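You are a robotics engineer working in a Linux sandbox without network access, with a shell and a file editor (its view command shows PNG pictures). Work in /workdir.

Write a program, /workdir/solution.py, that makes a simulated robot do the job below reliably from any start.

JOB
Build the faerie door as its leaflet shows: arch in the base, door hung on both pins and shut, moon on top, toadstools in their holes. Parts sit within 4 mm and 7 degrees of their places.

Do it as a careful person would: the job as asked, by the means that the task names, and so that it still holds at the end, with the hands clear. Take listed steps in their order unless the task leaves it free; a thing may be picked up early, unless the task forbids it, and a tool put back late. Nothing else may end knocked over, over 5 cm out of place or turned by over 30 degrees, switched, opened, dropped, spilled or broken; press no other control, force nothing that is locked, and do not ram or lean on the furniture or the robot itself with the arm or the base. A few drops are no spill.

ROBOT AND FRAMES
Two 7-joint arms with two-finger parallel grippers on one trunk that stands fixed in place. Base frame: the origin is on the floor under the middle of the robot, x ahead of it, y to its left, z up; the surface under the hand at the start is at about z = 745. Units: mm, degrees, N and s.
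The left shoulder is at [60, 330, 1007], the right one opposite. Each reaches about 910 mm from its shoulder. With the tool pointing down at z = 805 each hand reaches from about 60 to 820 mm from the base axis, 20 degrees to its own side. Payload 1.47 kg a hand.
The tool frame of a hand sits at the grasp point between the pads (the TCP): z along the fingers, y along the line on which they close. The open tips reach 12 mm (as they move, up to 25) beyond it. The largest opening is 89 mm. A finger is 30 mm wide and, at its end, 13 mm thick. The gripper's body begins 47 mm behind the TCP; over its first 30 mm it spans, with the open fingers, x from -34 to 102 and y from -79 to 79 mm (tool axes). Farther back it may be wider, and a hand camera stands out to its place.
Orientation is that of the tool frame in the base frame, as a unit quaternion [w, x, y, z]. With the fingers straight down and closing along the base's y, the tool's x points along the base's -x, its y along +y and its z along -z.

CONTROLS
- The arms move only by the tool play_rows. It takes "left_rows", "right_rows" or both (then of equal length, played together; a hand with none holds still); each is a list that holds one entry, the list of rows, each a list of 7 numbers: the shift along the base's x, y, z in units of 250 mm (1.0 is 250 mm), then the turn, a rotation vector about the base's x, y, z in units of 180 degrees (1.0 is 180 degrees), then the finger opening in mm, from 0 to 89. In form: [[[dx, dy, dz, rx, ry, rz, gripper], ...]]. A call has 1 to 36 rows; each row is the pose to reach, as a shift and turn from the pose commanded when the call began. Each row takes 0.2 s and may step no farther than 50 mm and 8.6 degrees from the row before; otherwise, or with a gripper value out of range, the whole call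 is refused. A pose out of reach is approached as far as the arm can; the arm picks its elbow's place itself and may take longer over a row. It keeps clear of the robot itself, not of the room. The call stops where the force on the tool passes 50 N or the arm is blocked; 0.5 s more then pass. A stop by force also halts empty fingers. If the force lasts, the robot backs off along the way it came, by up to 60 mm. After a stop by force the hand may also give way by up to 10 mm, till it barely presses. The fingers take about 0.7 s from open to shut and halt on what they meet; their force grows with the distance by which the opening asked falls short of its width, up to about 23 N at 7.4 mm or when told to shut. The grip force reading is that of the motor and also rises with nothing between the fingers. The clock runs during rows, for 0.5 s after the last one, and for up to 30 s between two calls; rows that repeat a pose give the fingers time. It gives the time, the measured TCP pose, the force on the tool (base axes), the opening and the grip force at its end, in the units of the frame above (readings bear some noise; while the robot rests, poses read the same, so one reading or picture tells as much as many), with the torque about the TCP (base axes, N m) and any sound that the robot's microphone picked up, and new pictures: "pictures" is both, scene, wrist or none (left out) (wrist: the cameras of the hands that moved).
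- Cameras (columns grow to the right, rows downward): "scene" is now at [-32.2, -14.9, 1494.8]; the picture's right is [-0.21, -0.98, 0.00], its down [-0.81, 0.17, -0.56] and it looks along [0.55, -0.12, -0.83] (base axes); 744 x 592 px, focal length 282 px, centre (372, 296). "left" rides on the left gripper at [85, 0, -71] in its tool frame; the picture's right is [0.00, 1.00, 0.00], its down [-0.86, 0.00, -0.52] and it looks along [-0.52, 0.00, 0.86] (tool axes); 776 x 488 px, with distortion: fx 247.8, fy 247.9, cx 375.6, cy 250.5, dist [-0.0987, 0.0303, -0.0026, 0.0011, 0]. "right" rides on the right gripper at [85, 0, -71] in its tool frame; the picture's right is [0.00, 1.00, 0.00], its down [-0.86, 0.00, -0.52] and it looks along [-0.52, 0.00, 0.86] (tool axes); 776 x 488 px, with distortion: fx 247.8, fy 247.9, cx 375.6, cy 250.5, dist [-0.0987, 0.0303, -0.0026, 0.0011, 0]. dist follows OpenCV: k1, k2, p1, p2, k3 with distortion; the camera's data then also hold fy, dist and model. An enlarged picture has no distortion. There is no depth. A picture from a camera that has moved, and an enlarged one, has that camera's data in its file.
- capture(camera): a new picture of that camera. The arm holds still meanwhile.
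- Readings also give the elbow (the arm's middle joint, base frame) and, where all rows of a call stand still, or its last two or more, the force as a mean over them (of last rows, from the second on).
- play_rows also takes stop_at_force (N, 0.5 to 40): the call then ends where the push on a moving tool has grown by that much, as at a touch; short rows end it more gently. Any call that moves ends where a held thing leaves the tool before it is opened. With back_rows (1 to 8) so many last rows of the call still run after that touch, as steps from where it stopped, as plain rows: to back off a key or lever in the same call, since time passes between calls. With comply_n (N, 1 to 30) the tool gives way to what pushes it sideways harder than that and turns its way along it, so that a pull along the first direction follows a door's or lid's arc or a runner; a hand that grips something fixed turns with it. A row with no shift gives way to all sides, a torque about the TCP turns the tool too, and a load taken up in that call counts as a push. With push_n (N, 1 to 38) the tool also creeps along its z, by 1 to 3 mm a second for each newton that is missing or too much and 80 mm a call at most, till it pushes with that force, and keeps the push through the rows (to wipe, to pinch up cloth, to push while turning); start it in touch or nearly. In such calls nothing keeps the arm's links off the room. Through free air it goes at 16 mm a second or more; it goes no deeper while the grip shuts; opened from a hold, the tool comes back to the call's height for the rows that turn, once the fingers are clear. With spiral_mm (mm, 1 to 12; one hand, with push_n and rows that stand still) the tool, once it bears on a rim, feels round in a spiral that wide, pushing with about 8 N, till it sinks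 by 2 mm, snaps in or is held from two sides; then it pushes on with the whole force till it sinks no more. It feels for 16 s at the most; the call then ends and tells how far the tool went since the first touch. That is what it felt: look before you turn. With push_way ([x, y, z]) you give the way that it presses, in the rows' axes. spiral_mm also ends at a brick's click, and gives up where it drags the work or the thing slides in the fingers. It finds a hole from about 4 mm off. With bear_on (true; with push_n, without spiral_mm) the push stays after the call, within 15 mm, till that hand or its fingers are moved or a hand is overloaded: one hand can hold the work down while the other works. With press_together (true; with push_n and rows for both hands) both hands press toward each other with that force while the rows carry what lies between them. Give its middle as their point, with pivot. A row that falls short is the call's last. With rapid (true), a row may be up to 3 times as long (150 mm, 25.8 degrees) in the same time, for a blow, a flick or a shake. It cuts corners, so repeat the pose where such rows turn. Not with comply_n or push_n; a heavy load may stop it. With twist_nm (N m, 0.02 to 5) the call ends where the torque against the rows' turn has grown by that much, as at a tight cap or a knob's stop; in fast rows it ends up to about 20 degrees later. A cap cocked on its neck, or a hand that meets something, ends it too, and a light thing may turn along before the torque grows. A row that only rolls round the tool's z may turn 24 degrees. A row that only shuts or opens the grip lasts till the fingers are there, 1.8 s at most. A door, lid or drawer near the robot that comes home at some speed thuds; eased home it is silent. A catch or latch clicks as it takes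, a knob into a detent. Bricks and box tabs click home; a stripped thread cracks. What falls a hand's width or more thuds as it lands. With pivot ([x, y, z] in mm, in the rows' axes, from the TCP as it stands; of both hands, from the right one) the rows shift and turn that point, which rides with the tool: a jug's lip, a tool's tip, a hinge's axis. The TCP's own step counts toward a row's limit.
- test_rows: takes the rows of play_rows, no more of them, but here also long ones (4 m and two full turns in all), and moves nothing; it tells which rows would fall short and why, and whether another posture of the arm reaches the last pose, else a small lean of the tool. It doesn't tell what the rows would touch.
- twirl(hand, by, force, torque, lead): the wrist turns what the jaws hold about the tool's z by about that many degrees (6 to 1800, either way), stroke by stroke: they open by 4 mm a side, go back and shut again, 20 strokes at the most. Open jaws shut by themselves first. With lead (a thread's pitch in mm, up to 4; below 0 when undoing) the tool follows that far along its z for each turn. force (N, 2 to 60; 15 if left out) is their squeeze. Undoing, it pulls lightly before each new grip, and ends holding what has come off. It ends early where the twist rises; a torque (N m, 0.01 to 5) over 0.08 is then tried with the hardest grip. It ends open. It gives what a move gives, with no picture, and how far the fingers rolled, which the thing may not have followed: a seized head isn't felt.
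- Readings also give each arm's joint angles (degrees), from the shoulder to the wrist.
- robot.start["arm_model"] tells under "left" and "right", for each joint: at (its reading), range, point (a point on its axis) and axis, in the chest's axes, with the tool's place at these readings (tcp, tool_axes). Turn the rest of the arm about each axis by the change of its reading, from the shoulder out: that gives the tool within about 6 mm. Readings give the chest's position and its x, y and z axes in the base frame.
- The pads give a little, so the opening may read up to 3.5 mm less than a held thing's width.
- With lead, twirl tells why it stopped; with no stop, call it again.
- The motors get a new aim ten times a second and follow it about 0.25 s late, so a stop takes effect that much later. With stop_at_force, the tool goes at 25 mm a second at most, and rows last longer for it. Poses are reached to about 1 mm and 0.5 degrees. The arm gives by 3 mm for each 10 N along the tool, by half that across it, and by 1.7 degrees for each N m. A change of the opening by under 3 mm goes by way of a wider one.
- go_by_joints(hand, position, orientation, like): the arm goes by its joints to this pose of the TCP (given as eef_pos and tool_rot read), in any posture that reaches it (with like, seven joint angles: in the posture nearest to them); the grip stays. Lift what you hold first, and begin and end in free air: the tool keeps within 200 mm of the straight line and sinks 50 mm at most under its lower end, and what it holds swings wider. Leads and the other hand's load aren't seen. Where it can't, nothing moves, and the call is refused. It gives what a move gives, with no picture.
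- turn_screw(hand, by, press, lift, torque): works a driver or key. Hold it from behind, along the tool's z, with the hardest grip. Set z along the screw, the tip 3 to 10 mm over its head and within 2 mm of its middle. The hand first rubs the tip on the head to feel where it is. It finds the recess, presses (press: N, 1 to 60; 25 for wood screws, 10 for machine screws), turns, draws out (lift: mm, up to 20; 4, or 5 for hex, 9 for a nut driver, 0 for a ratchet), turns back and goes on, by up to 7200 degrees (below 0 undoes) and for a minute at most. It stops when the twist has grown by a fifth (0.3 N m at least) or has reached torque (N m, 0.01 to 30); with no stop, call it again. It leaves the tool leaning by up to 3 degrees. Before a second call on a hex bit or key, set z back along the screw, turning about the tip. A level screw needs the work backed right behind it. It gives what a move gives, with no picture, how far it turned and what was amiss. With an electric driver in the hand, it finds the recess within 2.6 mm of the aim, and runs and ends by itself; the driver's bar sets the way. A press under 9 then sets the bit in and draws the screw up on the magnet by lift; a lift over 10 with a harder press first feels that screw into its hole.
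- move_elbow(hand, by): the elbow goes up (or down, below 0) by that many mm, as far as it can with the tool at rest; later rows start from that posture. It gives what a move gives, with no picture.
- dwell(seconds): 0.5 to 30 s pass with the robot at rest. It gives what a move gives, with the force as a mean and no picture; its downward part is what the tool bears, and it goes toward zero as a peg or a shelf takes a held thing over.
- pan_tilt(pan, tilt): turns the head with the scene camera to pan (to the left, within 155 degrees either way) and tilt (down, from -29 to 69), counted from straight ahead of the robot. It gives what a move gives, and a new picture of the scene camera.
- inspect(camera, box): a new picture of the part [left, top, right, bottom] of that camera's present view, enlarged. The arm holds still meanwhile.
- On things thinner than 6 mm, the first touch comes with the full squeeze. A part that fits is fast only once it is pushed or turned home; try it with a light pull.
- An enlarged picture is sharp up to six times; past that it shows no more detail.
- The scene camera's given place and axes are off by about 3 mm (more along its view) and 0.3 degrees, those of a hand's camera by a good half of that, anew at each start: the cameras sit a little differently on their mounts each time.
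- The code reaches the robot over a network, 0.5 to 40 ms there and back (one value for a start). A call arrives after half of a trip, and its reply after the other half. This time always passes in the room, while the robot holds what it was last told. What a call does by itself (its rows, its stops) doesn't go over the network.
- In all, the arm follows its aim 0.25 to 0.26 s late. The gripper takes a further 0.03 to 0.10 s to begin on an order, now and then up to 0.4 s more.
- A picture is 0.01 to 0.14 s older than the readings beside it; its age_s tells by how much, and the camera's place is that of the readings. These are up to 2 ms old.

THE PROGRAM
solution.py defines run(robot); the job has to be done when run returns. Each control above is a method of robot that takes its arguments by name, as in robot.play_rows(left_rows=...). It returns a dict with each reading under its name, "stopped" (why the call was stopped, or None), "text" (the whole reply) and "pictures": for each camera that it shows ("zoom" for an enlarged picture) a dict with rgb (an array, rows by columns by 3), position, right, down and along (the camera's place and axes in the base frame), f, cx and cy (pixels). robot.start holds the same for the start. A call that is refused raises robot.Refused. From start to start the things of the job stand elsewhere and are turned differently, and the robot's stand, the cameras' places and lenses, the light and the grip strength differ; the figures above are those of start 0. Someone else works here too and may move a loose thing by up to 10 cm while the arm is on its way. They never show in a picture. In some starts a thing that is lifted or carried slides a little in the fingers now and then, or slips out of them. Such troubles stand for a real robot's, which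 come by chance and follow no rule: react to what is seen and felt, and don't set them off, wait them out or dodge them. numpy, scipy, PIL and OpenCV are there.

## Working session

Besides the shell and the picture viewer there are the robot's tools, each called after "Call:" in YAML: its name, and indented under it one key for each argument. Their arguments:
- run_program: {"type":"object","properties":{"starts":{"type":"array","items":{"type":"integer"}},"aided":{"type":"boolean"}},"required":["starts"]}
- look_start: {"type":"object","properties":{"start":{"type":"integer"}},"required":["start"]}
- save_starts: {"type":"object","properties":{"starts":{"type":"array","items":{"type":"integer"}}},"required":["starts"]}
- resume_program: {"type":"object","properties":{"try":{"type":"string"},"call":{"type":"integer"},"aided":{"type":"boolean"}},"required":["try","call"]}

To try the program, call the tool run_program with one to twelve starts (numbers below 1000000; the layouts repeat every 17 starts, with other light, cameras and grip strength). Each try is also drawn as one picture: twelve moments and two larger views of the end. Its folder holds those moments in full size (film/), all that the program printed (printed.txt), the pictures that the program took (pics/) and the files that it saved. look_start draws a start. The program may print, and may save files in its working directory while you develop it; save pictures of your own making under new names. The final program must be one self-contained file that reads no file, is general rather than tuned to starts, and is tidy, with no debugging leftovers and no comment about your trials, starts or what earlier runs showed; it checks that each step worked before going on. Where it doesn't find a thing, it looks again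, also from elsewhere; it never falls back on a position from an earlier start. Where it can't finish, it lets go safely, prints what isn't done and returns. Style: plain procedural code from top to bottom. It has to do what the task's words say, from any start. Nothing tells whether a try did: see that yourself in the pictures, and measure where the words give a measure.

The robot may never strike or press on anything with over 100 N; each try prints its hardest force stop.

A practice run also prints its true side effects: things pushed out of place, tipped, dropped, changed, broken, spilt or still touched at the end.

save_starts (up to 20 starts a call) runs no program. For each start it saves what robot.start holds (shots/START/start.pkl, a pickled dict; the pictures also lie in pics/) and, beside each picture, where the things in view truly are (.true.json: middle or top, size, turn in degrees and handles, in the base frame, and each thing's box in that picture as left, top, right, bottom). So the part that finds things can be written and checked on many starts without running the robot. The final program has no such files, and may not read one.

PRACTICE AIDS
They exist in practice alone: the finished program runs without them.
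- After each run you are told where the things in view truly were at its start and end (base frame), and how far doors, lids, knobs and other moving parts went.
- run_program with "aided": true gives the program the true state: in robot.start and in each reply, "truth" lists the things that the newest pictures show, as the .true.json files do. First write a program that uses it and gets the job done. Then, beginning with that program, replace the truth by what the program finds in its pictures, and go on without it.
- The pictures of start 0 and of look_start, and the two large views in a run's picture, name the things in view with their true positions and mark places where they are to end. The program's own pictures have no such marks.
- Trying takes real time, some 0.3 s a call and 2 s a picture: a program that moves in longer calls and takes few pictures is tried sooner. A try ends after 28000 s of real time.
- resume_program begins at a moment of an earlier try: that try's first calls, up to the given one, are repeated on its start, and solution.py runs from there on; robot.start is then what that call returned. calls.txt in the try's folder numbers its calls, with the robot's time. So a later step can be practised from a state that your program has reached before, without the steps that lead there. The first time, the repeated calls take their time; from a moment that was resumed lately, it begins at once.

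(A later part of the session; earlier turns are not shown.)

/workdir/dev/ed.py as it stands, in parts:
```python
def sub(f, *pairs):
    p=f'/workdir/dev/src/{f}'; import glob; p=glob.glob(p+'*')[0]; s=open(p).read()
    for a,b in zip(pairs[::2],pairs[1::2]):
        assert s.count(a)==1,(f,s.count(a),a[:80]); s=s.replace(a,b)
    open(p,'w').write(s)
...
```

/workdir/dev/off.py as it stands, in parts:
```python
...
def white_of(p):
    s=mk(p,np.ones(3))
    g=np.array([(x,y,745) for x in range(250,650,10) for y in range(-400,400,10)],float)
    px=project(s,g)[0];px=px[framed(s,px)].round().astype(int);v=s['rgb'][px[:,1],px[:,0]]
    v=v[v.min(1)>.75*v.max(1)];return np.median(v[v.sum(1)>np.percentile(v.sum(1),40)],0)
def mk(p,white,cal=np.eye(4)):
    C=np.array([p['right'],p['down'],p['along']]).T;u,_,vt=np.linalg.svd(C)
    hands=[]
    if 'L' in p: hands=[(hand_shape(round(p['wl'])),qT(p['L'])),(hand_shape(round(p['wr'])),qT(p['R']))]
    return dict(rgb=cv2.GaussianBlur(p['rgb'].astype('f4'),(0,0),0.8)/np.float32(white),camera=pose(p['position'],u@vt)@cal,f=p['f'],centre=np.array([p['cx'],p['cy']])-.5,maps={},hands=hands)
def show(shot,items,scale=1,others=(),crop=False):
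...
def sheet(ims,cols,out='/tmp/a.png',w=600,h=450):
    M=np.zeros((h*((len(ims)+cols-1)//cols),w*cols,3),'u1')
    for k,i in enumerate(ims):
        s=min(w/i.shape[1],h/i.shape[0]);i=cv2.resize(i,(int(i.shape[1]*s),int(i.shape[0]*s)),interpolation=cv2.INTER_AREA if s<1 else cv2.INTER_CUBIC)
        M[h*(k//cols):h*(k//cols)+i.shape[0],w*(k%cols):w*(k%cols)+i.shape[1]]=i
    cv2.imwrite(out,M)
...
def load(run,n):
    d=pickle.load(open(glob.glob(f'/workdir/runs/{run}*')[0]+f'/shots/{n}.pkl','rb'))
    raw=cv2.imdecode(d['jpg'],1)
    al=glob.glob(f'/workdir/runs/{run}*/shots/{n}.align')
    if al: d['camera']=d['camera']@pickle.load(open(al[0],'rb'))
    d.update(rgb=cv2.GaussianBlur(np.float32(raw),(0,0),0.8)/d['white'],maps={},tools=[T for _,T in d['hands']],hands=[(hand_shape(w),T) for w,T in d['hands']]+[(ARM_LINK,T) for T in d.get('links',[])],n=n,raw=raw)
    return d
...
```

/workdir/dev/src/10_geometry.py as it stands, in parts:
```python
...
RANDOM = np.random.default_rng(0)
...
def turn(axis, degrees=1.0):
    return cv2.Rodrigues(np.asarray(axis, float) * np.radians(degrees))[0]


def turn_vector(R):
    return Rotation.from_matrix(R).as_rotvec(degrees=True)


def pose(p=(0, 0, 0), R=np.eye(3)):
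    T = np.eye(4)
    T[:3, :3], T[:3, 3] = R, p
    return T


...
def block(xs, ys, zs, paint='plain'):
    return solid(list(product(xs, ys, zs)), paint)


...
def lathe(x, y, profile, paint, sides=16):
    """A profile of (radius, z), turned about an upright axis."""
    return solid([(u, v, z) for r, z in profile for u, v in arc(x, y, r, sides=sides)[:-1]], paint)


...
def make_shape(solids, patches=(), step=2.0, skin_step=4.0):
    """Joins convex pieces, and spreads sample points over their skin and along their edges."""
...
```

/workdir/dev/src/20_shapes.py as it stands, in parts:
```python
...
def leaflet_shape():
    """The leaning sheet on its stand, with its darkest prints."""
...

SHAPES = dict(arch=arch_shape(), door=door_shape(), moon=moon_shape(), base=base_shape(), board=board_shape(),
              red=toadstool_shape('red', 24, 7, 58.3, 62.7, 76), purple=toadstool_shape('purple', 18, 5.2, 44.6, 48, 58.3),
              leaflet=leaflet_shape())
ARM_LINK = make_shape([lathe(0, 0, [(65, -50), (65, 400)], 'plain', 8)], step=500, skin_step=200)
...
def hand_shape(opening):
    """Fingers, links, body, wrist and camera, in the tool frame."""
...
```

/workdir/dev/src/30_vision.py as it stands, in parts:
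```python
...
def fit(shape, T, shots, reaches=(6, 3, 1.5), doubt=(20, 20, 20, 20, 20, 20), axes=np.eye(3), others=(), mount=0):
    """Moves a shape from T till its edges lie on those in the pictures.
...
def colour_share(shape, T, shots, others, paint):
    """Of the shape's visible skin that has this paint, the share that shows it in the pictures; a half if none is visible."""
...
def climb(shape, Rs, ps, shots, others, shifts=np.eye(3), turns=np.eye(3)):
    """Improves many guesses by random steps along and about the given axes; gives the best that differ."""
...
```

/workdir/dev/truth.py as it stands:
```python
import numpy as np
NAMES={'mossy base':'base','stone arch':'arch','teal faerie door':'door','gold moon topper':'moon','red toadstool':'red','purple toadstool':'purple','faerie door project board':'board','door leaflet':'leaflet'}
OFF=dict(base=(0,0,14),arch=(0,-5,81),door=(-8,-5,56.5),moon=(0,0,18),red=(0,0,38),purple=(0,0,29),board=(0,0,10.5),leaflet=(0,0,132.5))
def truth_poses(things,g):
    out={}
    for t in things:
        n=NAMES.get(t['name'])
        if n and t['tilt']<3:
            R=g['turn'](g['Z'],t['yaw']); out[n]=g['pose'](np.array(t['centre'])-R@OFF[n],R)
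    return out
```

```bash
cd /workdir && cat dev/chain.py | head -80; (time python3 dev/chain.py layouts 0 1 2 3 4 7 8 9 10 11 12 13 14 16) 2>&1 | tail -40
```

```text
"""offline: chains of moves from random lying poses.  chain.py seed count [name]"""
import sys; sys.argv0=sys.argv; __name__='x'
exec(open('/workdir/dev/plantest.py').read())
def locate(name): pass
TOPPLED={5:dict(moon=((326.5,-289.4,752),(0.650,-0.759,-0.04),-139.4)),
 6:dict(moon=((356.2,-265.8,752.6),(-0.834,-0.382,0.40),-154.3),red=((378.6,-349.3,750.1),(0.011,0.906,0.42),-7.8)),
 15:dict(red=((567.5,151.9,751.0),(0.956,-0.095,0.28),50.7))}
LEAF={15:(738,209,-89)}
def frame(p,z,yaw):
    z=unit(np.array(z));h=np.array([np.cos(np.radians(yaw)),np.sin(np.radians(yaw)),0]);n=np.cross(h,Z)
    x=unit(np.cross(n,z)) if abs(h@z)>.3 else unit(h-z*(h@z));x=x*np.sign(x@h);return pose(p,np.array([x,np.cross(z,x),z]).T)
def full(s):
    setup(s)
    for n,a in TOPPLED.get(s,{}).items(): WORLD[n]=frame(*a)
    if 'leaflet' not in WORLD: WORLD['leaflet']=pose((WORLD['board'][0,3]+300,WORLD['board'][1,3]+210,745),turn(Z,-90))
def seat(n):
    g=homes(n)[0];WORLD[n]=raised(g,-g['depth']) if n!='door' else WORLD['arch']@hung(0)
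def chain(n):
    out=[];tried=[]
    for k in range(6):
        t=time.time()
        try: m,h,g,goal=next_move(n,tried)
        except Setback: return False,out+[f'NONE {time.time()-t:.0f}s']
        there=raised(goal,-goal['depth'])
        out.append(f"{m}:{h[0]}{g['kind']}c{g['cost']:.0f} {angle((WORLD[m]@g['T'])[:3,2],-Z):.0f}>{angle((there@g['T'])[:3,2],-Z):.0f} {goal['host'] if goal['host']!='board' else 'stand' if there[2,2]>.9 else 'bed'} {time.time()-t:.0f}s".replace(', ',','))
        WORLD[m]=there;tried.append((m,h,g['kind']))
        if goal['host']!='board': seat(n);return True,out
    return False,out
def drop(n,rng):
    for _ in range(200):
        lean=LYING[n][rng.integers(len(LYING[n]))];R=turn(Z,rng.uniform(0,360))@turn(lean)
        xy=apply(WORLD['board'],(rng.uniform(-260,260),rng.uniform(-170,170),0))
        T=pose(xy+60*Z-R@SHAPES[n]['middle']+Z*40,R)
        gap=lambda T:min(least_gap(SHAPES[m],WORLD[m],apply(T,SHAPES[n]['points'])) for m in WORLD if m not in (n,'clutter','walls'))
        for i in range(150):
            g=gap(T)
            if g<.2: break
            T=shifted(T,-Z*max(g,.2))
        c=apply(T,SHAPES[n]['middle']);low=corners(n,T)[:,2].min()
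        sup=min(gaps(SHAPES[m],apply(inverse(WORLD[m]),[(c[0],c[1],low)]))[0] for m in ('table','board','base'))
        if g>-1 and sup<1.5: return T
if sys.argv[1]=='layouts':
    for s in map(int,sys.argv[2:]):
        full(s);out=[]
        for n in PARTS:
            if n not in WORLD: out.append(n+'?');seat(n);continue
            ok,o=chain(n);out+=o
            if not ok: break
        print(s,' | '.join(out),flush=True)
else:
    for k in range(int(sys.argv[1]),int(sys.argv[1])+int(sys.argv[2])):
        rng=np.random.default_rng(k);s=k%17;full(s);n=sys.argv[3] if len(sys.argv)>3 else PARTS[k%5]
        for m in PARTS[:PARTS.index(n)]: seat(m)
        WORLD[n]=drop(n,rng);B=inverse(WORLD['board'])@WORLD[n];p=apply(B,SHAPES[n]['middle'])
        ok,o=chain(n);print(k,'L',s,n,p.round(),B[2,:3].round(1),'OK ' if ok else 'FAIL',' | '.join(o),flush=True)
0 arch:r(0,0,0)c5 0>0 base 2s | door:r(0,0,0)c4 0>0 arch 2s | moon:r(2,0,180)c6 0>0 arch 2s | red:r(0,-10,0)c0 10>10 base 4s | purple:r(0,10,0)c0 10>10 base 5s
1 arch:l(0,0,0)c5 0>0 base 0s | door:l(0,0,0)c4 0>0 arch 0s | moon:l(2,0,180)c6 0>0 arch 1s | red:r(0,0,180)c0 0>0 base 1s | purple:r(0,0,180)c0 0>0 base 2s
2 arch:r(0,0,0)c5 0>0 base 0s | door:r(0,0,0)c4 0>0 arch 0s | moon:r(2,0,180)c6 0>0 arch 1s | red:r(0,-10,0)c0 10>10 base 3s | purple:r(0,0,180)c0 0>0 base 2s
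3 arch:r(0,0,0)c5 0>0 base 1s | door:r(0,0,0)c4 0>0 arch 0s | moon:l(1,0,0)c11 0>0 arch 4s | red:r(0,0,180)c0 0>0 base 1s | purple:r(0,0,0)c0 0>0 base 3s
4 arch:l(0,0,0)c5 0>0 base 1s | door:l(0,0,0)c4 0>0 arch 1s | moon:l(2,0,180)c6 0>0 arch 1s | red:r(0,0,0)c0 0>0 base 2s | purple:r(0,0,0)c0 0>0 base 2s
7 arch:l(0,0,0)c5 0>0 base 1s | door:r(0,0,0)c4 0>0 arch 1s | moon:r(2,0,0)c6 0>0 arch 1s | red:l(0,0,180)c0 0>0 base 2s | purple:r(0,0,0)c0 0>0 base 2s
8 arch:r(0,0,0)c5 0>0 base 1s | door:r(0,0,0)c4 0>0 arch 0s | moon:r(1,0,180)c11 0>0 arch 1s | red:r(0,0,0)c0 0>0 base 4s | purple:r(0,-10,180)c0 10>10 base 3s
9 arch:l(0,-20,0)c5 20>20 base 2s | door:l(0,0,0)c4 0>0 arch 1s | moon:r(2,0,180)c6 0>0 arch 1s | red:r(0,0,0)c0 0>0 base 4s | purple:r(0,0,0)c0 0>0 base 2s
10 arch:r(0,0,0)c5 0>0 base 1s | door:r(0,0,0)c4 0>0 arch 1s | moon:r(2,0,0)c6 0>0 arch 1s | red:r(0,-10,180)c0 10>10 base 4s | purple:r(0,0,0)c0 0>0 base 2s
11 arch:l(0,0,0)c5 0>0 base 1s | door:l(0,0,0)c4 0>0 arch 1s | moon:r(2,0,180)c6 0>0 arch 1s | red:r(0,-40,0)c0 40>34 bed 51s | red:r(0,-40,180)c0 34>40 base 2s | purple:l(0,0,0)c0 0>0 base 1s
12 arch:r(0,0,0)c5 0>0 base 0s | door:r(0,0,0)c4 0>0 arch 1s | moon:r(2,0,180)c6 0>0 arch 1s | red:r(0,10,180)c0 10>10 base 2s | purple:r(0,0,180)c0 0>0 base 1s
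13 arch:r(0,0,0)c5 0>0 base 0s | door:r(0,0,0)c4 0>0 arch 0s | moon:r(2,0,180)c6 0>0 arch 1s | red:r(0,0,0)c0 0>0 base 1s | purple:r(0,-40,0)c2 40>34 bed 53s | purple:r(0,-40,180)c2 34>40 base 4s
14 arch:r(0,0,0)c5 0>0 base 1s | door:r(0,0,0)c4 0>0 arch 1s | moon:l(1,0,180)c12 0>0 arch 2s | red:r(0,0,0)c0 0>0 base 3s | purple:r(0,0,0)c0 0>0 base 2s
16 arch:r(0,0,0)c5 0>0 base 0s | door:r(0,0,0)c4 0>0 arch 0s | moon:l(2,-40,0)c25 40>52 bed 8s | moon:l(2,-30,0)c25 62>30 arch 1s | red:r(0,0,180)c0 0>0 base 1s | purple:l(0,0,180)c0 0>0 base 2s

real	3m38.057s
user	3m45.643s
sys	0m0.524s
```

```bash
cd /workdir && cat dev/plantest.py; cat dev/lg.sh; cat dev/off.py; python3 - <<'E'
import json,glob
for s in range(17):
    f=sorted(glob.glob(f'/workdir/shots/{s}/pics/*scene*.true.json'))[0]
    d=json.load(open(f))
    d=d if isinstance(d,list) else d.get('things',d)
    print(s,[(t['name'].split()[0],[round(v) for v in t.get('centre',t.get('middle',[]))],t.get('tilt')) for t in d if any(k in t['name'] for k in ('moon','toad','base','board'))])
E
```

```text
"""offline planner test: python3 dev/plantest.py layouts..."""
import sys,glob,pickle,json,time
sys.path.insert(0,'/workdir/dev')
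exec(''.join(open(f).read() for f in sorted(glob.glob('/workdir/dev/src/[1-7]*.py'))))
from truth import *
np.set_printoptions(suppress=True,precision=1,linewidth=170)
def setup(s):
    st=pickle.load(open(f'/workdir/shots/{s}/start.pkl','rb'));STATE.update(st)
    th=sum([json.load(open(f'/workdir/shots/{s}/pics/000_{c}.true.json'))['things'] for c in ('scene','left','right')],[])
    WORLD.clear();WORLD.update(truth_poses(th,globals()));set_board(WORLD['board']);WORLD['walls']=pose()
    for h in HANDS:
        T=PARKED[h];x,y,z,w=Rotation.from_matrix(T[:3,:3]).as_quat()
        STATE[h+'_eef_pos']=T[:3,3];STATE[h+'_tool_rot']=[w,x,y,z];STATE[h+'_joint angles']=posture(h,T)
def why(hand,T,opening,load=None,ignore=()):
    q=posture(hand,T)
    if q is None: return 'no posture'
    return q.round(),{n:round(room(hand,T,q,opening,load,ignore=[m for m in WORLD if m!=n]),1) for n in ['none']+list(WORLD) if n not in ignore and room(hand,T,q,opening,load,ignore=[m for m in WORLD if m!=n])<10}
if __name__=='__main__':
  for s in map(int,sys.argv[1:]):
    setup(s);out=[]
    for n in PARTS:
        if n not in WORLD: out.append(n+' ?');continue
        t=time.time();p=choose_move(n,[])
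        out.append(f"{n}:{p and (p[0][0],p[1]['kind'],round(p[1]['cost']),p[2]['host'])} {time.time()-t:.0f}s".replace("'",'').replace(' ',''))
        g=p[2] if p and p[2]['host']!='board' else homes(n)[0]
        WORLD[n]=raised(g,-g['depth']) if n!='door' else WORLD['arch']@hung(0)
    print(s,*out,flush=True)
#!/bin/bash
# condensed log: dev/lg.sh run [from to]
d=$(ls -d /workdir/runs/$1* | head -1)
grep -v ' play \|camera lag\|line_up\|door_angle' $d/log.txt | sed -e 's/ z(0.000,0.000,1.00)//g; s/-0\.000/0/g; s/0\.000/0/g; s/\[[0-9., ]*\] ERR/ERR/' | awk -v a=${2:-0} -v b=${3:-99999} '$1>=a && $1<=b' | cut -c1-${W:-190}
"""offline helpers"""
import sys,pickle,glob,time
sys.path.insert(0,'/workdir/dev')
exec(''.join(open(f).read() for f in sorted(glob.glob('/workdir/dev/src/[123]*.py'))))
from truth import *
np.set_printoptions(suppress=True,precision=2,linewidth=170)
def qT(pr): return pose(pr[0],pr[1])
def white_of(p):
    s=mk(p,np.ones(3))
    g=np.array([(x,y,745) for x in range(250,650,10) for y in range(-400,400,10)],float)
    px=project(s,g)[0];px=px[framed(s,px)].round().astype(int);v=s['rgb'][px[:,1],px[:,0]]
    v=v[v.min(1)>.75*v.max(1)];return np.median(v[v.sum(1)>np.percentile(v.sum(1),40)],0)
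def mk(p,white,cal=np.eye(4)):
    C=np.array([p['right'],p['down'],p['along']]).T;u,_,vt=np.linalg.svd(C)
    hands=[]
    if 'L' in p: hands=[(hand_shape(round(p['wl'])),qT(p['L'])),(hand_shape(round(p['wr'])),qT(p['R']))]
    return dict(rgb=cv2.GaussianBlur(p['rgb'].astype('f4'),(0,0),0.8)/np.float32(white),camera=pose(p['position'],u@vt)@cal,f=p['f'],centre=np.array([p['cx'],p['cy']])-.5,maps={},hands=hands)
def show(shot,items,scale=1,others=(),crop=False):
    im=(np.clip(shot['rgb']*.7,0,1)**.75*255).astype('u1')[...,::-1].copy()
    im=cv2.resize(im,None,fx=scale,fy=scale,interpolation=cv2.INTER_CUBIC);allp=[]
    for shape,T in items:
        m=match_edges(shape,T,shot,1.5,others)
        if not m: continue
        miss,w,pts,_=misfits(m,T,.6)
        px=(project(shot,pts)[0]+.5)*scale-.5;allp.append(px)
        for (u,v),ww,b in zip(px,w,m['border']):
            cv2.circle(im,(int(u*8),int(v*8)),8,((0,255,0) if ww>.25 else (0,0,255)) if b else (255,160,0),-1,cv2.LINE_AA,3)
    if crop and allp:
        p=np.vstack(allp);a=np.maximum(p.min(0)-15,0).astype(int);b=(p.max(0)+15).astype(int);im=im[a[1]:b[1],a[0]:b[0]]
    return im
def sheet(ims,cols,out='/tmp/a.png',w=600,h=450):
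    M=np.zeros((h*((len(ims)+cols-1)//cols),w*cols,3),'u1')
    for k,i in enumerate(ims):
        s=min(w/i.shape[1],h/i.shape[0]);i=cv2.resize(i,(int(i.shape[1]*s),int(i.shape[0]*s)),interpolation=cv2.INTER_AREA if s<1 else cv2.INTER_CUBIC)
        M[h*(k//cols):h*(k//cols)+i.shape[0],w*(k%cols):w*(k%cols)+i.shape[1]]=i
    cv2.imwrite(out,M)
def desc(T): return f"{T[:3,3].round(1)} rv{turn_vector(T[:3,:3]).round(1)}"
def load7(s):
    import json
    d=pickle.load(open(f'/workdir/runs/007_start{s}/out.pkl','rb'))
    W={'scene':white_of(d['scenez']),'left':white_of(d['L10']),'right':white_of(d['R-10'])}
    th=sum([json.load(open(f'/workdir/shots/{s}/pics/000_{c}.true.json'))['things'] for c in ('scene','left','right')],[])
    return d,W,truth_poses(th,globals())
def find_flat(name,shots,z,yaws,others=()):
    shape=SHAPES[name];n=1500
    Rs=Rotation.from_euler('z',RANDOM.uniform(*yaws,(n,1)),degrees=True).as_matrix()
    ps=np.c_[RANDOM.uniform(300,900 if name=='leaflet' else 700,n),RANDOM.uniform(-400,400,n),np.full(n,z)]
    out=[]
    for T,sc in climb(shape,Rs,ps,shots,others,np.array([X,Y]),np.array([Z])):
        for Tw in (T,T@pose(R=turn(Z,180)))[:1+(name=='base')]:
            F,q,_=fit(shape,Tw,shots,(16,8,4,2),(20,20,.3,.03,.03,10),others=others);out.append((q*sc,sc,q,F))
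    return sorted(out,key=lambda o:-o[0])
def load(run,n):
    d=pickle.load(open(glob.glob(f'/workdir/runs/{run}*')[0]+f'/shots/{n}.pkl','rb'))
    raw=cv2.imdecode(d['jpg'],1)
    al=glob.glob(f'/workdir/runs/{run}*/shots/{n}.align')
    if al: d['camera']=d['camera']@pickle.load(open(al[0],'rb'))
    d.update(rgb=cv2.GaussianBlur(np.float32(raw),(0,0),0.8)/d['white'],maps={},tools=[T for _,T in d['hands']],hands=[(hand_shape(w),T) for w,T in d['hands']]+[(ARM_LINK,T) for T in d.get('links',[])],n=n,raw=raw)
    return d
def fits(run):
    f=open(glob.glob(f'/workdir/runs/{run}*')[0]+'/fits.pkl','rb');out=[]
    while 1:
        try: out.append(pickle.load(f))
        except EOFError: return out
0 [('mossy', [449, -344, 768], 0), ('gold', [492, -106, 772], 0), ('red', [359, -208, 792], 0), ('purple', [344, -21, 783], 0), ('faerie', [420, -131, 755], 0)]
1 [('mossy', [437, -92, 768], 0), ('gold', [247, -91, 763], 0), ('red', [327, 129, 792], 0), ('purple', [434, -266, 774], 0), ('faerie', [426, -20, 755], 0)]
2 [('mossy', [494, -282, 768], 0), ('gold', [594, -32, 772], 0), ('red', [315, -289, 792], 0), ('purple', [614, -152, 774], 0), ('faerie', [461, -178, 755], 0)]
3 [('mossy', [504, -144, 768], 0), ('gold', [235, -71, 763], 0), ('red', [326, -48, 792], 0), ('purple', [311, 36, 783], 0), ('faerie', [424, -32, 755], 0)]
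4 [('mossy', [560, -49, 768], 0), ('gold', [463, 115, 772], 0), ('red', [462, -211, 783], 0), ('purple', [292, -29, 774], 0), ('faerie', [468, 54, 755], 0)]
5 [('mossy', [509, -199, 768], 0), ('gold', [338, -303, 752], 93), ('red', [261, 58, 783], 0), ('purple', [442, -33, 783], 0), ('faerie', [424, -47, 755], 0)]
6 [('mossy', [626, -206, 768], 0), ('gold', [341, -272, 760], 66), ('red', [379, -313, 766], 66), ('purple', [338, -204, 774], 0), ('faerie', [517, -90, 755], 0)]
7 [('mossy', [614, -78, 768], 0), ('gold', [346, 111, 763], 0), ('red', [479, 57, 792], 0), ('purple', [378, -123, 783], 0), ('faerie', [517, 10, 755], 0)]
8 [('mossy', [490, -262, 768], 0), ('gold', [633, -166, 763], 0), ('red', [638, -81, 783], 0), ('purple', [372, -399, 774], 0), ('faerie', [459, -123, 755], 0)]
9 [('mossy', [633, -77, 768], 0), ('gold', [343, 49, 763], 0), ('red', [444, 106, 792], 0), ('purple', [353, -148, 774], 0), ('faerie', [519, 69, 755], 0)]
10 [('mossy', [571, -259, 768], 0), ('gold', [442, -49, 772], 0), ('red', [307, -134, 783], 0), ('purple', [391, -312, 783], 0), ('faerie', [467, -90, 755], 0)]
11 [('mossy', [480, -65, 768], 0), ('gold', [307, 163, 772], 0), ('red', [322, -233, 783], 0), ('purple', [408, 138, 783], 0), ('faerie', [416, 85, 755], 0)]
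12 [('mossy', [506, -314, 768], 0), ('gold', [496, -68, 772], 0), ('red', [346, -216, 783], 0), ('purple', [378, -92, 783], 0), ('faerie', [514, -110, 755], 0)]
13 [('mossy', [481, -158, 768], 0), ('gold', [620, 96, 763], 0), ('red', [305, -9, 792], 0), ('purple', [365, -344, 774], 0), ('faerie', [440, -22, 755], 0)]
14 [('mossy', [544, -176, 768], 0), ('gold', [251, -76, 763], 0), ('red', [503, -50, 792], 0), ('purple', [390, 16, 783], 0), ('faerie', [417, -40, 755], 0)]
15 [('mossy', [489, -66, 768], 0), ('gold', [262, 51, 763], 0), ('red', [604, 148, 762], 74), ('purple', [234, -173, 774], 0), ('faerie', [422, -20, 755], 0)]
16 [('mossy', [511, -66, 768], 0), ('gold', [345, -332, 763], 0), ('red', [302, -32, 792], 0), ('purple', [236, -282, 774], 0), ('faerie', [414, -27, 755], 0)]
```

```bash
cd /workdir && python3 - <<'E'
import json,glob
for s in range(17):
    th={}
    for f in sorted(glob.glob(f'/workdir/shots/{s}/pics/*.true.json')):
        for t in json.load(open(f))['things']: th[t['name']]=t
    b=th['faerie door project board']['centre']
    print(s,'board',[round(v) for v in b[:2]],[(t['name'],[round(v) for v in t['centre']],[round(v) for v in t['size']],round(t['yaw'])) for n,t in th.items() if not any(k in n for k in ('moon','toad','base','board','door','arch'))])
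E
```

```text
Traceback (most recent call last):
  File "<stdin>", line 7, in <module>
KeyError: 'size'
```

Call:
look_start:
  start: 11

```text
clock: 0.0
left_eef_pos: [366.6, 137.5, 1099.8]
left_tool_rot: [0.0, 0.0, 1.0, 0.0]
left_wrist_force: [-0.1, 0.6, 0.2]
left_moment: [0.02, -0.01, -0.01]
left_grip_width: 88.7
left_gripper_force: 0.1
left_joint angles: [61.0, -24.4, -22.3, 116.8, -9.0, 86.0, -138.8]
left_elbow: [41.1, 405.7, 1294.9]
right_eef_pos: [390.5, -248.3, 1080.8]
right_tool_rot: [0.0, 0.0, 1.0, 0.0]
right_wrist_force: [1.0, 0.1, -0.1]
right_moment: [0.0, 0.04, 0.02]
right_grip_width: 88.9
right_gripper_force: 0.0
right_joint angles: [67.8, -37.2, -38.0, 122.6, -21.9, 88.4, -143.4]
right_elbow: [34.9, -476.0, 1262.9]
chest position: [-0.0, -0.2, 1006.9]
chest axes: [[1.0, 0.0004, 0.0], [-0.0004, 1.0, 0.0], [0.0, 0.0, 1.0]]
head pan, tilt: [-4.8, 57.5]
pictures: runs/015_start11/pics/000_scene.png, runs/015_start11/pics/000_right.png, runs/015_start11/pics/000_left.png
```

View /workdir/runs/015_start11/pics/000_scene.png

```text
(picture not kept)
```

```bash
cd /workdir && python3 - <<'E'
import json,glob
for s in range(17):
    th={}
    for f in sorted(glob.glob(f'/workdir/shots/{s}/pics/*.true.json')):
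        for t in json.load(open(f))['things']: th[t['name']]=t
    b=th['faerie door project board']['centre']
    if s==0: print(th['mossy base'])
    print(s,'board',[round(v) for v in b[:2]],[(t['name'],[round(v) for v in t['centre']],[round(v) for v in t.get('extent',t.get('size_mm',[]))],round(t['yaw'])) for n,t in th.items() if not any(k in n for k in ('moon','toad','base','board','door','arch'))])
E
```

```text
{'name': 'mossy base', 'centre': [449.0, -344.0, 768.0], 'size': [201.0, 135.0, 28.0], 'yaw': -12.0, 'tilt': 0, 'foot_top_z': [754.0, 782.0], 'box': [421, 258, 469, 314]}Traceback (most recent call last):
  File "<stdin>", line 8, in <module>
KeyError: 'yaw'
```

```bash
cd /workdir && python3 - <<'E'
import json,glob
for s in range(17):
    th={}
    for f in sorted(glob.glob(f'/workdir/shots/{s}/pics/*.true.json')):
        for t in json.load(open(f))['things']: th[t['name']]=t
    b=th['faerie door project board']['centre']
    print(s,'board',[round(v) for v in b[:2]],th['faerie door project board']['yaw'],[(t['name'][:12],[round(v) for v in t['centre']],[round(v) for v in t.get('size',[])],t.get('yaw')) for n,t in th.items() if not any(k in n for k in ('moon','toad','base','board','door','arch'))])
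E
python3 - <<'E'
import cv2,glob,numpy as np
ims=[]
for s in range(17):
    f=sorted(glob.glob(f'/workdir/shots/{s}/pics/*scene.png'))[0]
    im=cv2.imread(f)[120:420,60:700]
    cv2.putText(im,str(s),(5,25),0,0.8,(0,0,255),2)
    ims.append(im)
ims.append(np.zeros_like(im))
M=np.vstack([np.hstack(ims[i:i+3]) for i in range(0,18,3)])
cv2.imwrite('/tmp/a.png',M)
E
```

```text
0 board [420, -131] -98.0 [('purple t-shi', [431, -588, 783], [], None), ('laundry tray', [427, -580, 772], [230, 300, 55], -90.0)]
1 board [426, -20] -90.0 [('purple t-shi', [431, -488, 783], [], None), ('laundry tray', [427, -480, 772], [230, 300, 55], -90.0), ('folded green', [407, 455, 776], [189, 229, 21], -89.0)]
2 board [461, -178] -96.0 [('purple t-shi', [481, -638, 783], [], None), ('laundry tray', [477, -630, 772], [230, 300, 55], -90.0), ('folded green', [467, 309, 755], [189, 229, 21], -91.0)]
3 board [424, -32] -90.0 [('purple t-shi', [431, -538, 783], [], None), ('laundry tray', [427, -530, 772], [230, 300, 55], -90.0)]
4 board [468, 54] -90.0 [('purple t-shi', [481, -438, 783], [], None), ('laundry tray', [477, -430, 772], [230, 300, 55], -90.0)]
5 board [424, -47] -90.0 [('purple t-shi', [431, -538, 783], [], None), ('laundry tray', [427, -530, 772], [230, 300, 55], -90.0), ('folded green', [407, 405, 776], [189, 229, 21], -89.0)]
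6 board [517, -90] -90.0 [('folded green', [507, 356, 776], [189, 229, 21], -89.0)]
7 board [517, 10] -90.0 [('folded green', [517, 459, 755], [189, 229, 21], -91.0)]
8 board [459, -123] -90.0 [('folded green', [467, 309, 755], [189, 229, 21], -91.0), ('purple t-shi', [481, -638, 783], [], None), ('laundry tray', [477, -630, 772], [230, 300, 55], -90.0)]
9 board [519, 69] -90.0 [('purple t-shi', [531, -438, 783], [], None), ('laundry tray', [527, -430, 772], [230, 300, 55], -90.0), ('folded green', [517, 510, 755], [189, 229, 21], -91.0)]
10 board [467, -90] -90.0 [('purple t-shi', [481, -588, 783], [], None), ('laundry tray', [477, -580, 772], [230, 300, 55], -90.0), ('folded green', [467, 359, 755], [189, 229, 21], -91.0)]
11 board [416, 85] -92.0 [('purple t-shi', [431, -438, 783], [], None), ('laundry tray', [427, -430, 772], [230, 300, 55], -90.0)]
12 board [514, -110] -97.0 [('purple t-shi', [531, -588, 783], [], None), ('laundry tray', [527, -580, 772], [230, 300, 55], -90.0)]
13 board [440, -22] -94.0 [('folded green', [467, 410, 755], [189, 229, 21], -91.0), ('purple t-shi', [481, -538, 783], [], None), ('laundry tray', [477, -530, 772], [230, 300, 55], -90.0)]
14 board [417, -40] -90.0 [('purple t-shi', [431, -538, 783], [], None), ('folded green', [407, 405, 776], [189, 229, 21], -89.0), ('laundry tray', [427, -530, 772], [230, 300, 55], -90.0)]
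15 board [422, -20] -91.0 [('folded green', [417, 460, 755], [189, 229, 21], -91.0), ('purple t-shi', [431, -488, 783], [], None), ('laundry tray', [427, -480, 772], [230, 300, 55], -90.0)]
16 board [414, -27] -90.0 [('folded green', [417, 410, 755], [189, 229, 21], -91.0), ('purple t-shi', [431, -538, 783], [], None)]
```

View /tmp/a.png

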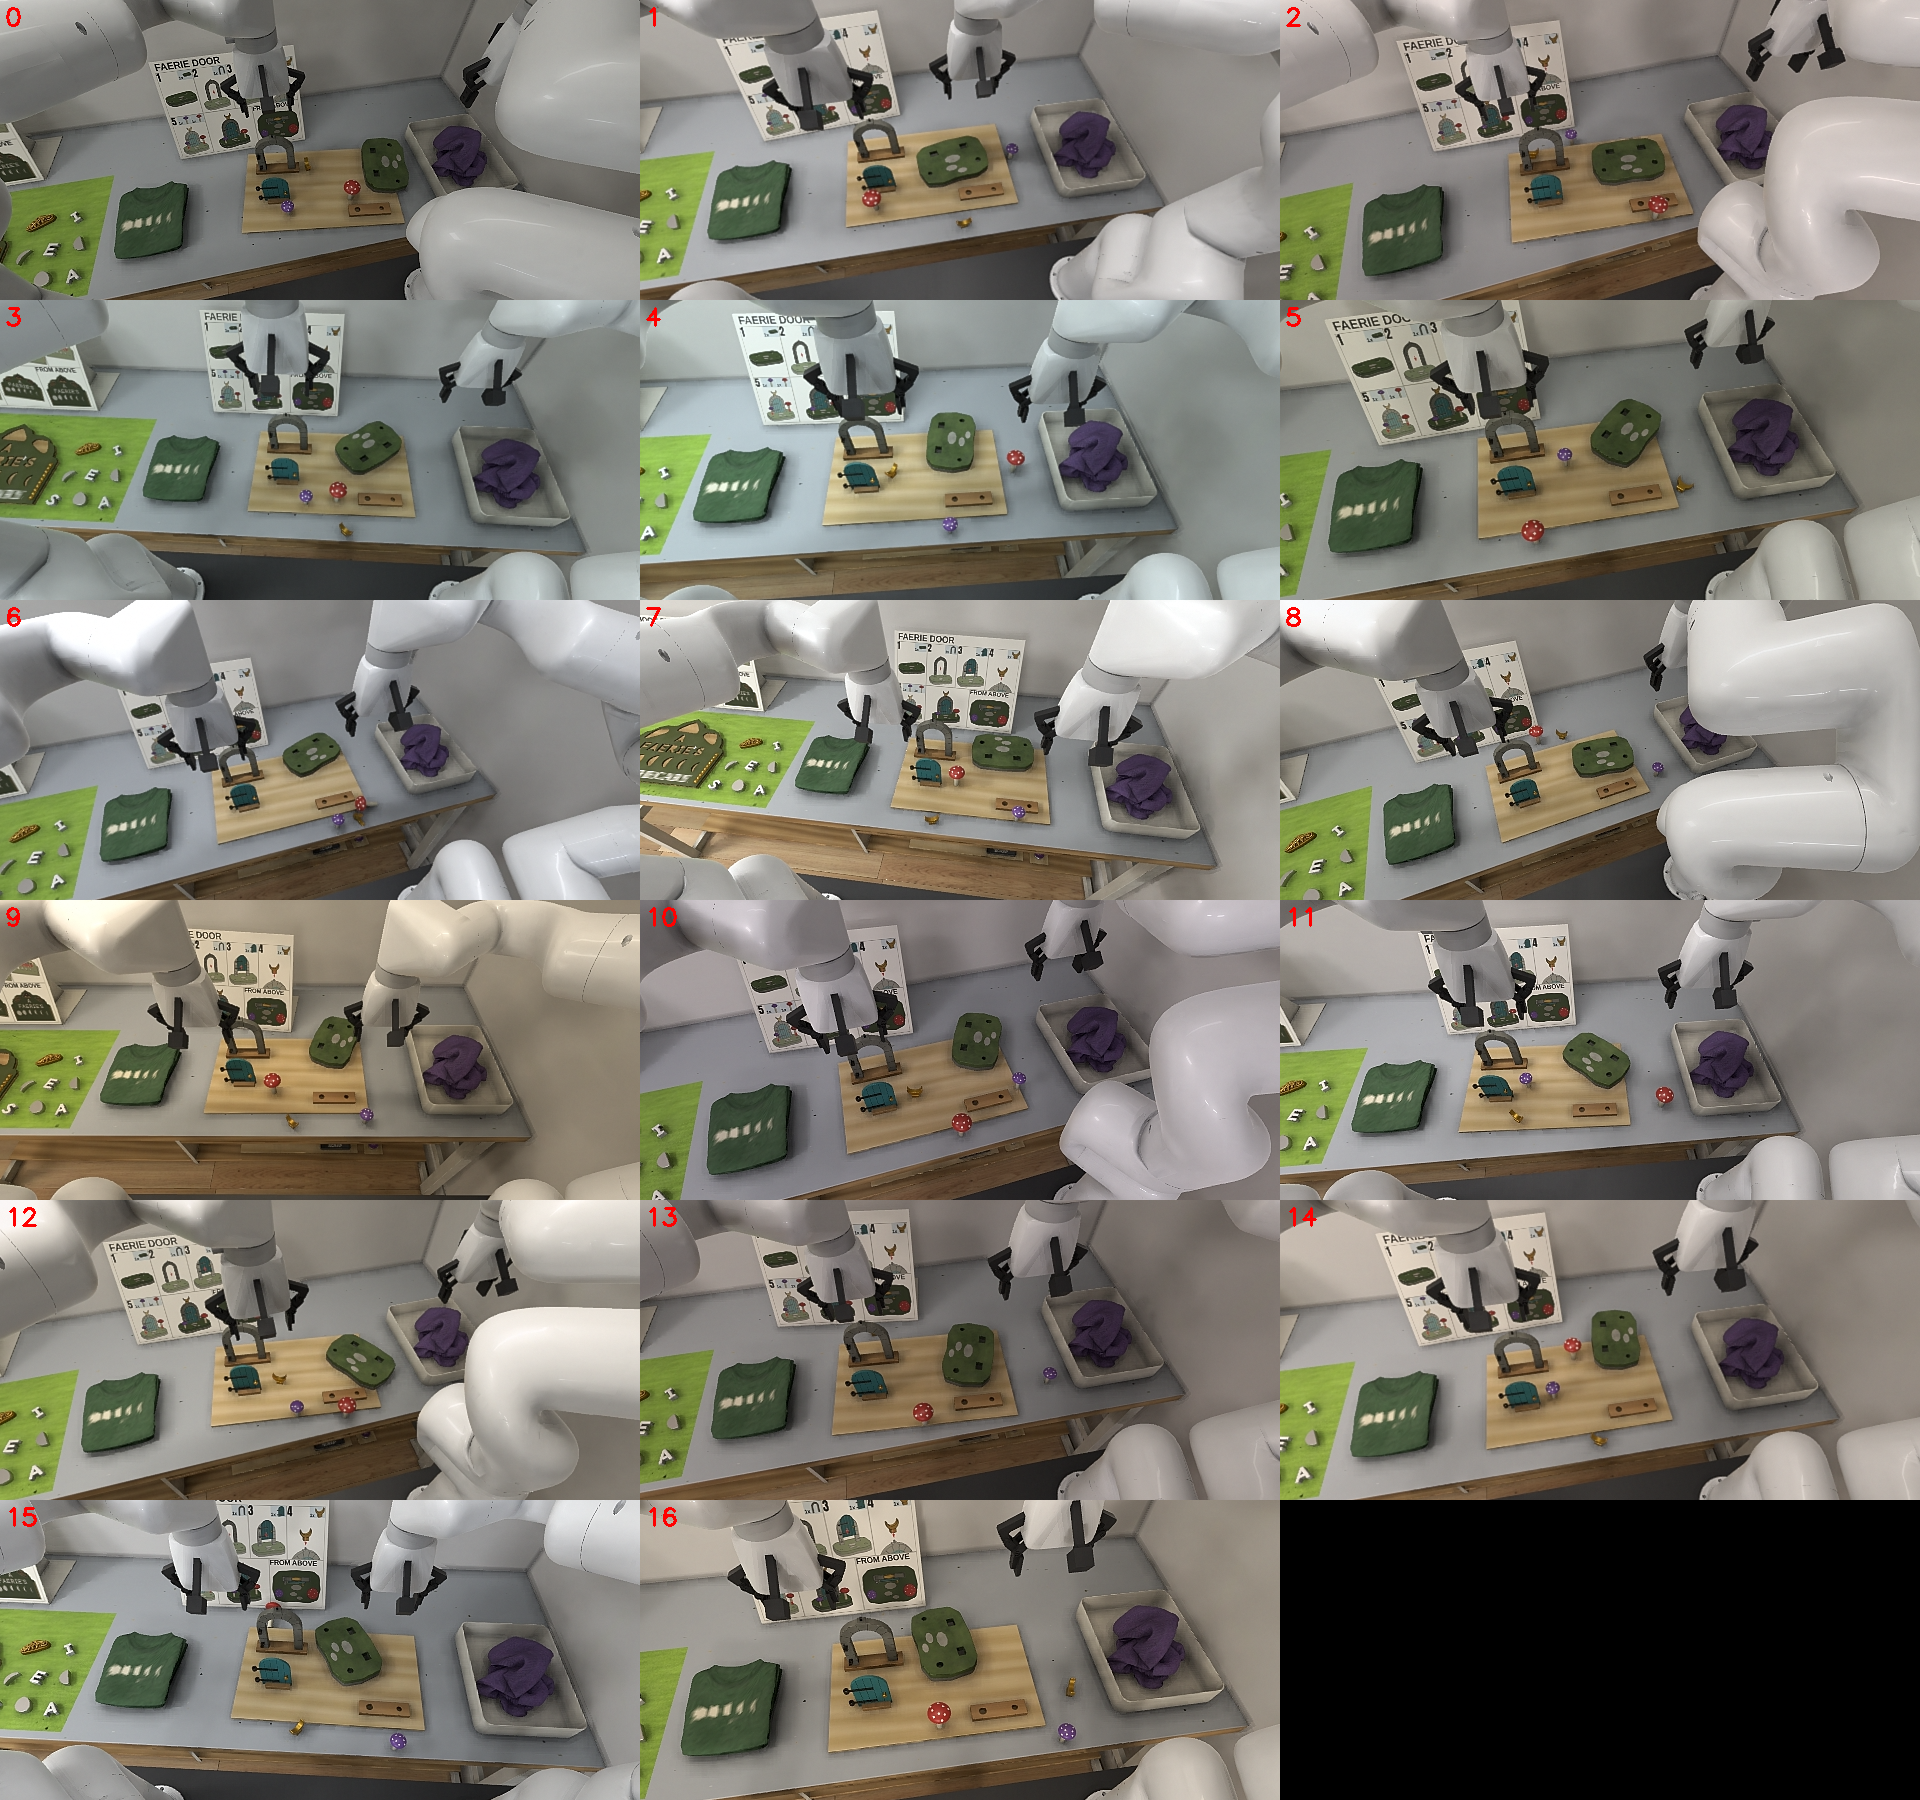

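```bash
cd /workdir && cat dev/truth.py; cat dev/ed.py; python3 - <<'E'
import cv2,glob,numpy as np
ims=[cv2.imread(sorted(glob.glob(f'/workdir/shots/{s}/pics/*right.png'))[0]) for s in (0,1,4,9,11,15)]
M=np.vstack([np.hstack(ims[i:i+2]) for i in range(0,6,2)])
cv2.imwrite('/tmp/a.png',M)
E
```

```text
import numpy as np
NAMES={'mossy base':'base','stone arch':'arch','teal faerie door':'door','gold moon topper':'moon','red toadstool':'red','purple toadstool':'purple','faerie door project board':'board','door leaflet':'leaflet'}
OFF=dict(base=(0,0,14),arch=(0,-5,81),door=(-8,-5,56.5),moon=(0,0,18),red=(0,0,38),purple=(0,0,29),board=(0,0,10.5),leaflet=(0,0,132.5))
def truth_poses(things,g):
    out={}
    for t in things:
        n=NAMES.get(t['name'])
        if n and t['tilt']<3:
            R=g['turn'](g['Z'],t['yaw']); out[n]=g['pose'](np.array(t['centre'])-R@OFF[n],R)
    return out
def sub(f, *pairs):
    p=f'/workdir/dev/src/{f}'; import glob; p=glob.glob(p+'*')[0]; s=open(p).read()
    for a,b in zip(pairs[::2],pairs[1::2]):
        assert s.count(a)==1,(f,s.count(a),a[:80]); s=s.replace(a,b)
    open(p,'w').write(s)
def fn(f, name, new):
    """replace a whole top-level function"""
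    import glob,re; p=glob.glob(f'/workdir/dev/src/{f}*')[0]; s=open(p).read()
    m=re.search(r'^def '+name+r'\(.*?(?=^\S|\Z)',s.replace('\n\n\n','\n\n\n'),re.S|re.M) 
    start=m.start(); rest=s[start:]; k=re.search(r'\n\n\n',rest); end=start+(k.start() if k else len(rest.rstrip('\n')))
    s=s[:start]+new.strip('\n')+s[end:] if new.strip() else s[:start]+s[end+3:]
    open(p,'w').write(s)
```

View /tmp/a.png

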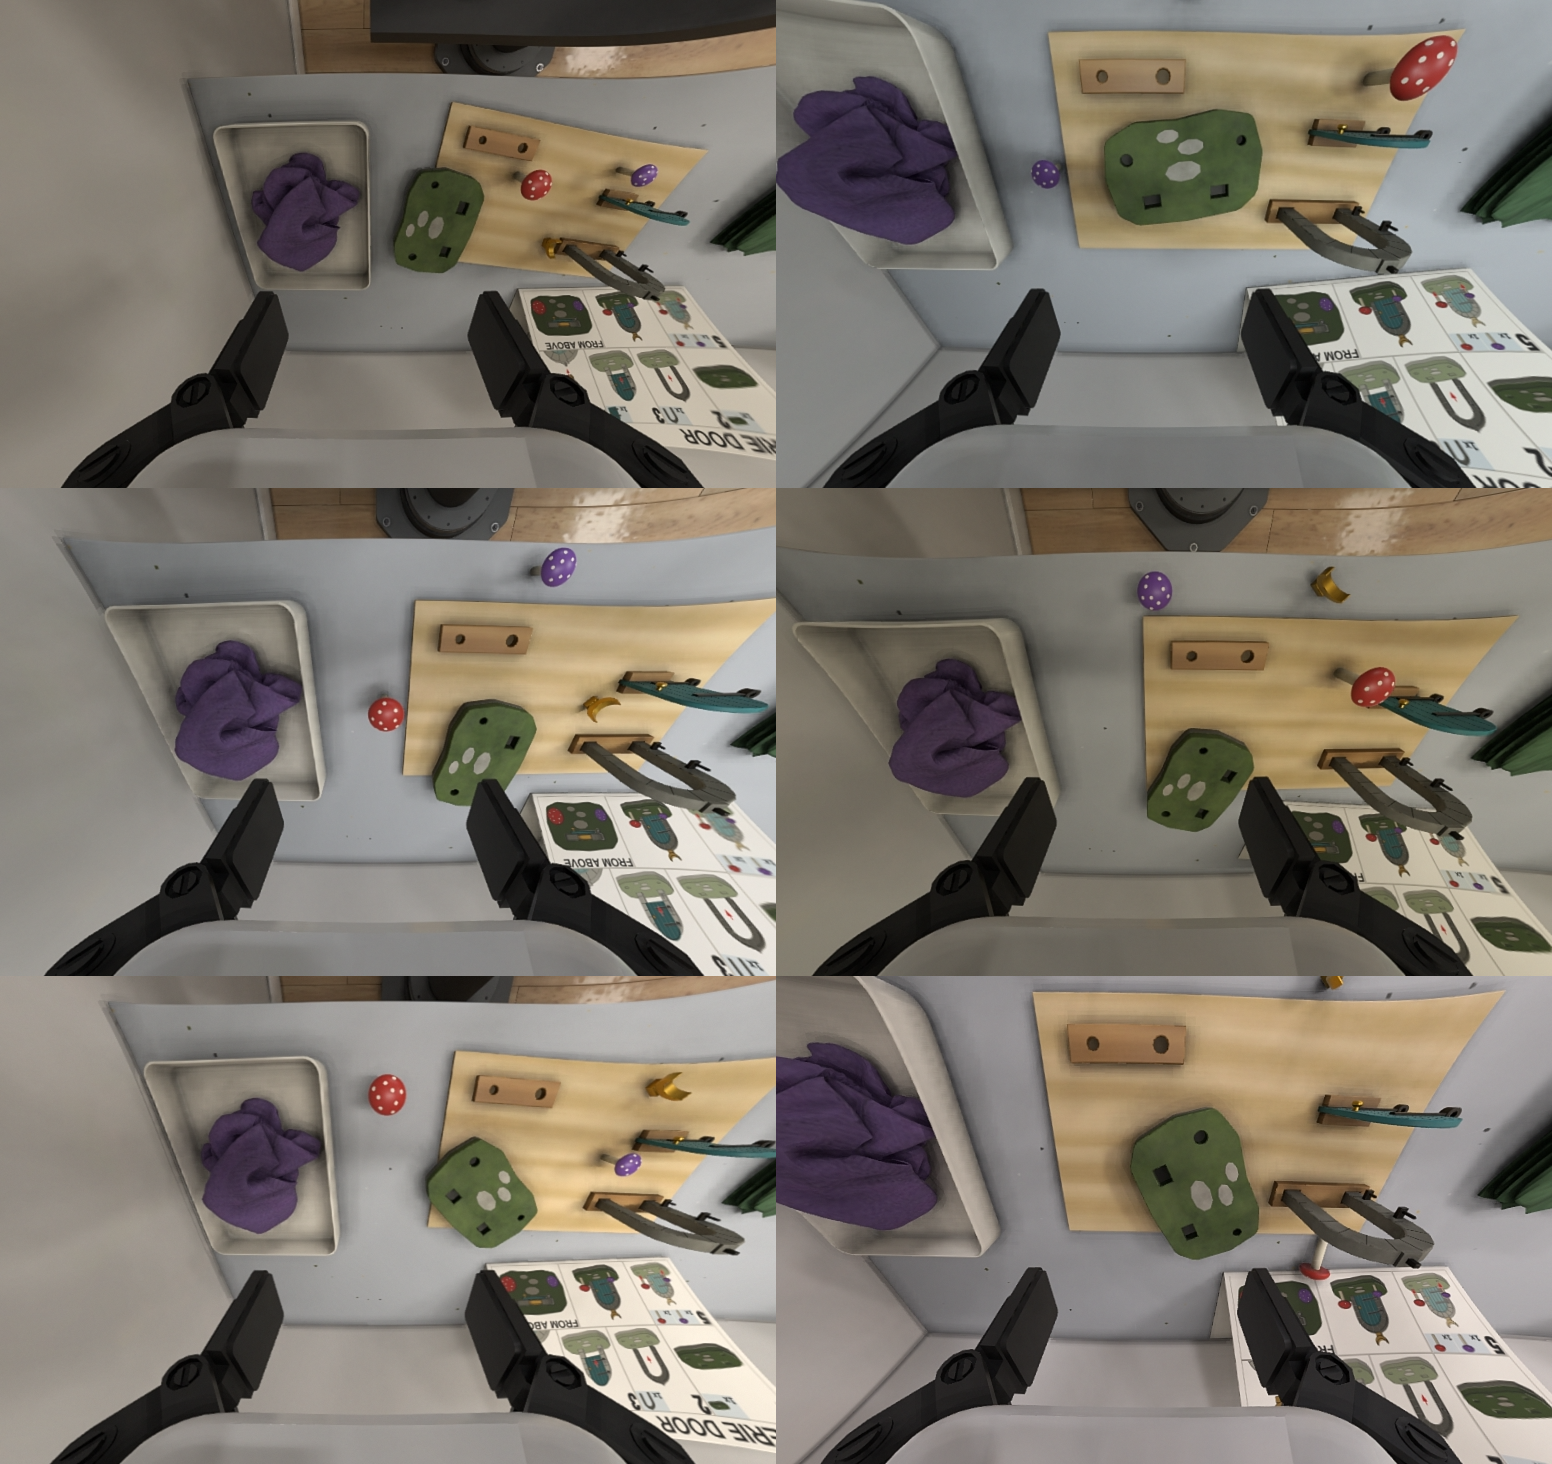

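```bash
cd /workdir && cp -r dev/src dev/src_bak_015 && python3 - <<'E'
exec(open('dev/ed.py').read())
sub('20','''SHAPES = dict(arch=''','''def tray_shape():
    """The laundry tray, and the shirt heaped in it."""
    tub, heap = block((-115, 115), (-150, 150), (0, 55), 'cream'), lathe(0, 0, [(92, 55), (80, 85), (45, 115)], 'purple')
    shape = make_shape([tub, heap], step=8, skin_step=14)
    return dict(shape, edges=shape['edges'][shape['edges'][:, 15] == shape['paint']])


SHAPES = dict(arch=''','leaflet=leaflet_shape())','leaflet=leaflet_shape(), tray=tray_shape())')
E
cat > /tmp/t.py <<'E'
exec(open('/workdir/dev/off.py').read())
import json
ims=[]
for s in range(17):
    st=pickle.load(open(f'/workdir/shots/{s}/start.pkl','rb'));p=dict(st['pictures']['right'])
    th={t['name']:t for c in ('scene','right','left') for t in json.load(open(f'/workdir/shots/{s}/pics/000_{c}.true.json'))['things']}
    K=np.array([[p['f'],0,p['cx']],[0,p.get('fy',p['f']),p['cy']],[0,0,1]]);K2=K.copy();K2[1,1]=p['f']
    p['rgb']=cv2.undistort(p['rgb'],K,np.array(p['dist']),None,K2)
    sh=mk(p,white_of(p));w,x,y,z=st['right_tool_rot'];sh['hands']=[(hand_shape(89),pose(st['right_eef_pos'],Rotation.from_quat([x,y,z,w]).as_matrix()))]
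    b=np.array(th['faerie door project board']['centre']);shape=SHAPES['tray'];t=time.time()
    Rs=np.array([turn(Z,a) for a in RANDOM.uniform(-110,-70,1000)]);ps=RANDOM.uniform((b[0]-100,b[1]-600,745),(b[0]+100,b[1]-380,745),(1000,3))
    out=[]
    for G,sc in climb(shape,Rs,ps,[sh],[],np.array([X,Y]),np.array([Z])):
        T,met,_=fit(shape,G,[sh],(16,8,4,2),(20,20,.01,.002,.002,10));out.append((met*min(1,colour_share(shape,T,[sh],[],shape['paint'])/.7),sc,G,T))
    m,sc,G,T=max(out,key=lambda o:o[0]*min(1,o[1]/.6));tr=th.get('laundry tray',{}).get('centre',[0,0])
    print(s,round(m,2),round(sc,2),G[:2,3]-tr[:2],T[:2,3]-tr[:2],round(turn_vector(T[:3,:3])[2],1),len(out),round(time.time()-t,1))
    ims.append(show(sh,[(shape,T)],1.5,crop=True))
sheet(ims,6,w=300,h=330)
E
python3 /tmp/t.py
```

```text
0 0.59 0.96 [ 12.7  -15.41] [0.22 0.37] -90.1 1 0.2
1 0.2 0.72 [-2.63 -8.01] [-0.95 -4.88] -89.8 1 0.1
2 0.24 0.86 [ 10.9  -19.66] [ 2.44 -4.6 ] -89.0 1 0.1
3 0.24 0.81 [-5.58 -3.13] [-1.19 -3.96] -90.6 1 0.2
4 0.38 1.05 [  2.59 -16.4 ] [ -1.16 -19.79] -90.2 1 0.2
5 0.37 0.78 [  9.36 -15.47] [ -4.53 -11.29] -89.9 1 0.1
6 0.1 0.83 [ 536.23 -577.06] [ 537.1  -576.22] -93.2 1 0.2
7 0.38 0.8 [ 538.55 -487.04] [ 534.16 -482.84] -90.1 1 0.3
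8 0.37 1.19 [ 1.73 -2.96] [-0.33 -2.68] -90.3 1 0.1
9 0.1 0.59 [ 8.12 -7.28] [ 2.33 -6.86] -91.5 1 0.1
10 0.49 1.25 [ 2.31 -1.95] [ 0.18 -0.26] -90.1 1 0.3
11 0.53 1.13 [ 6.42 -8.22] [ 1.88 -3.21] -90.1 1 0.1
12 0.09 0.56 [  8.87 -16.5 ] [ 2.63 -6.23] -86.4 1 0.3
13 0.44 1.05 [ 6.93 -1.57] [ 3.2  -0.33] -90.1 1 0.1
14 0.42 1.07 [ 7.66 -9.84] [ 0.24 -4.93] -89.9 1 0.2
15 0.34 0.49 [-4.63 -2.85] [ 1.43 -5.81] -90.1 1 0.1
16 0.42 1.12 [ 431.9  -531.65] [ 426.65 -532.68] -90.2 1 0.4
```

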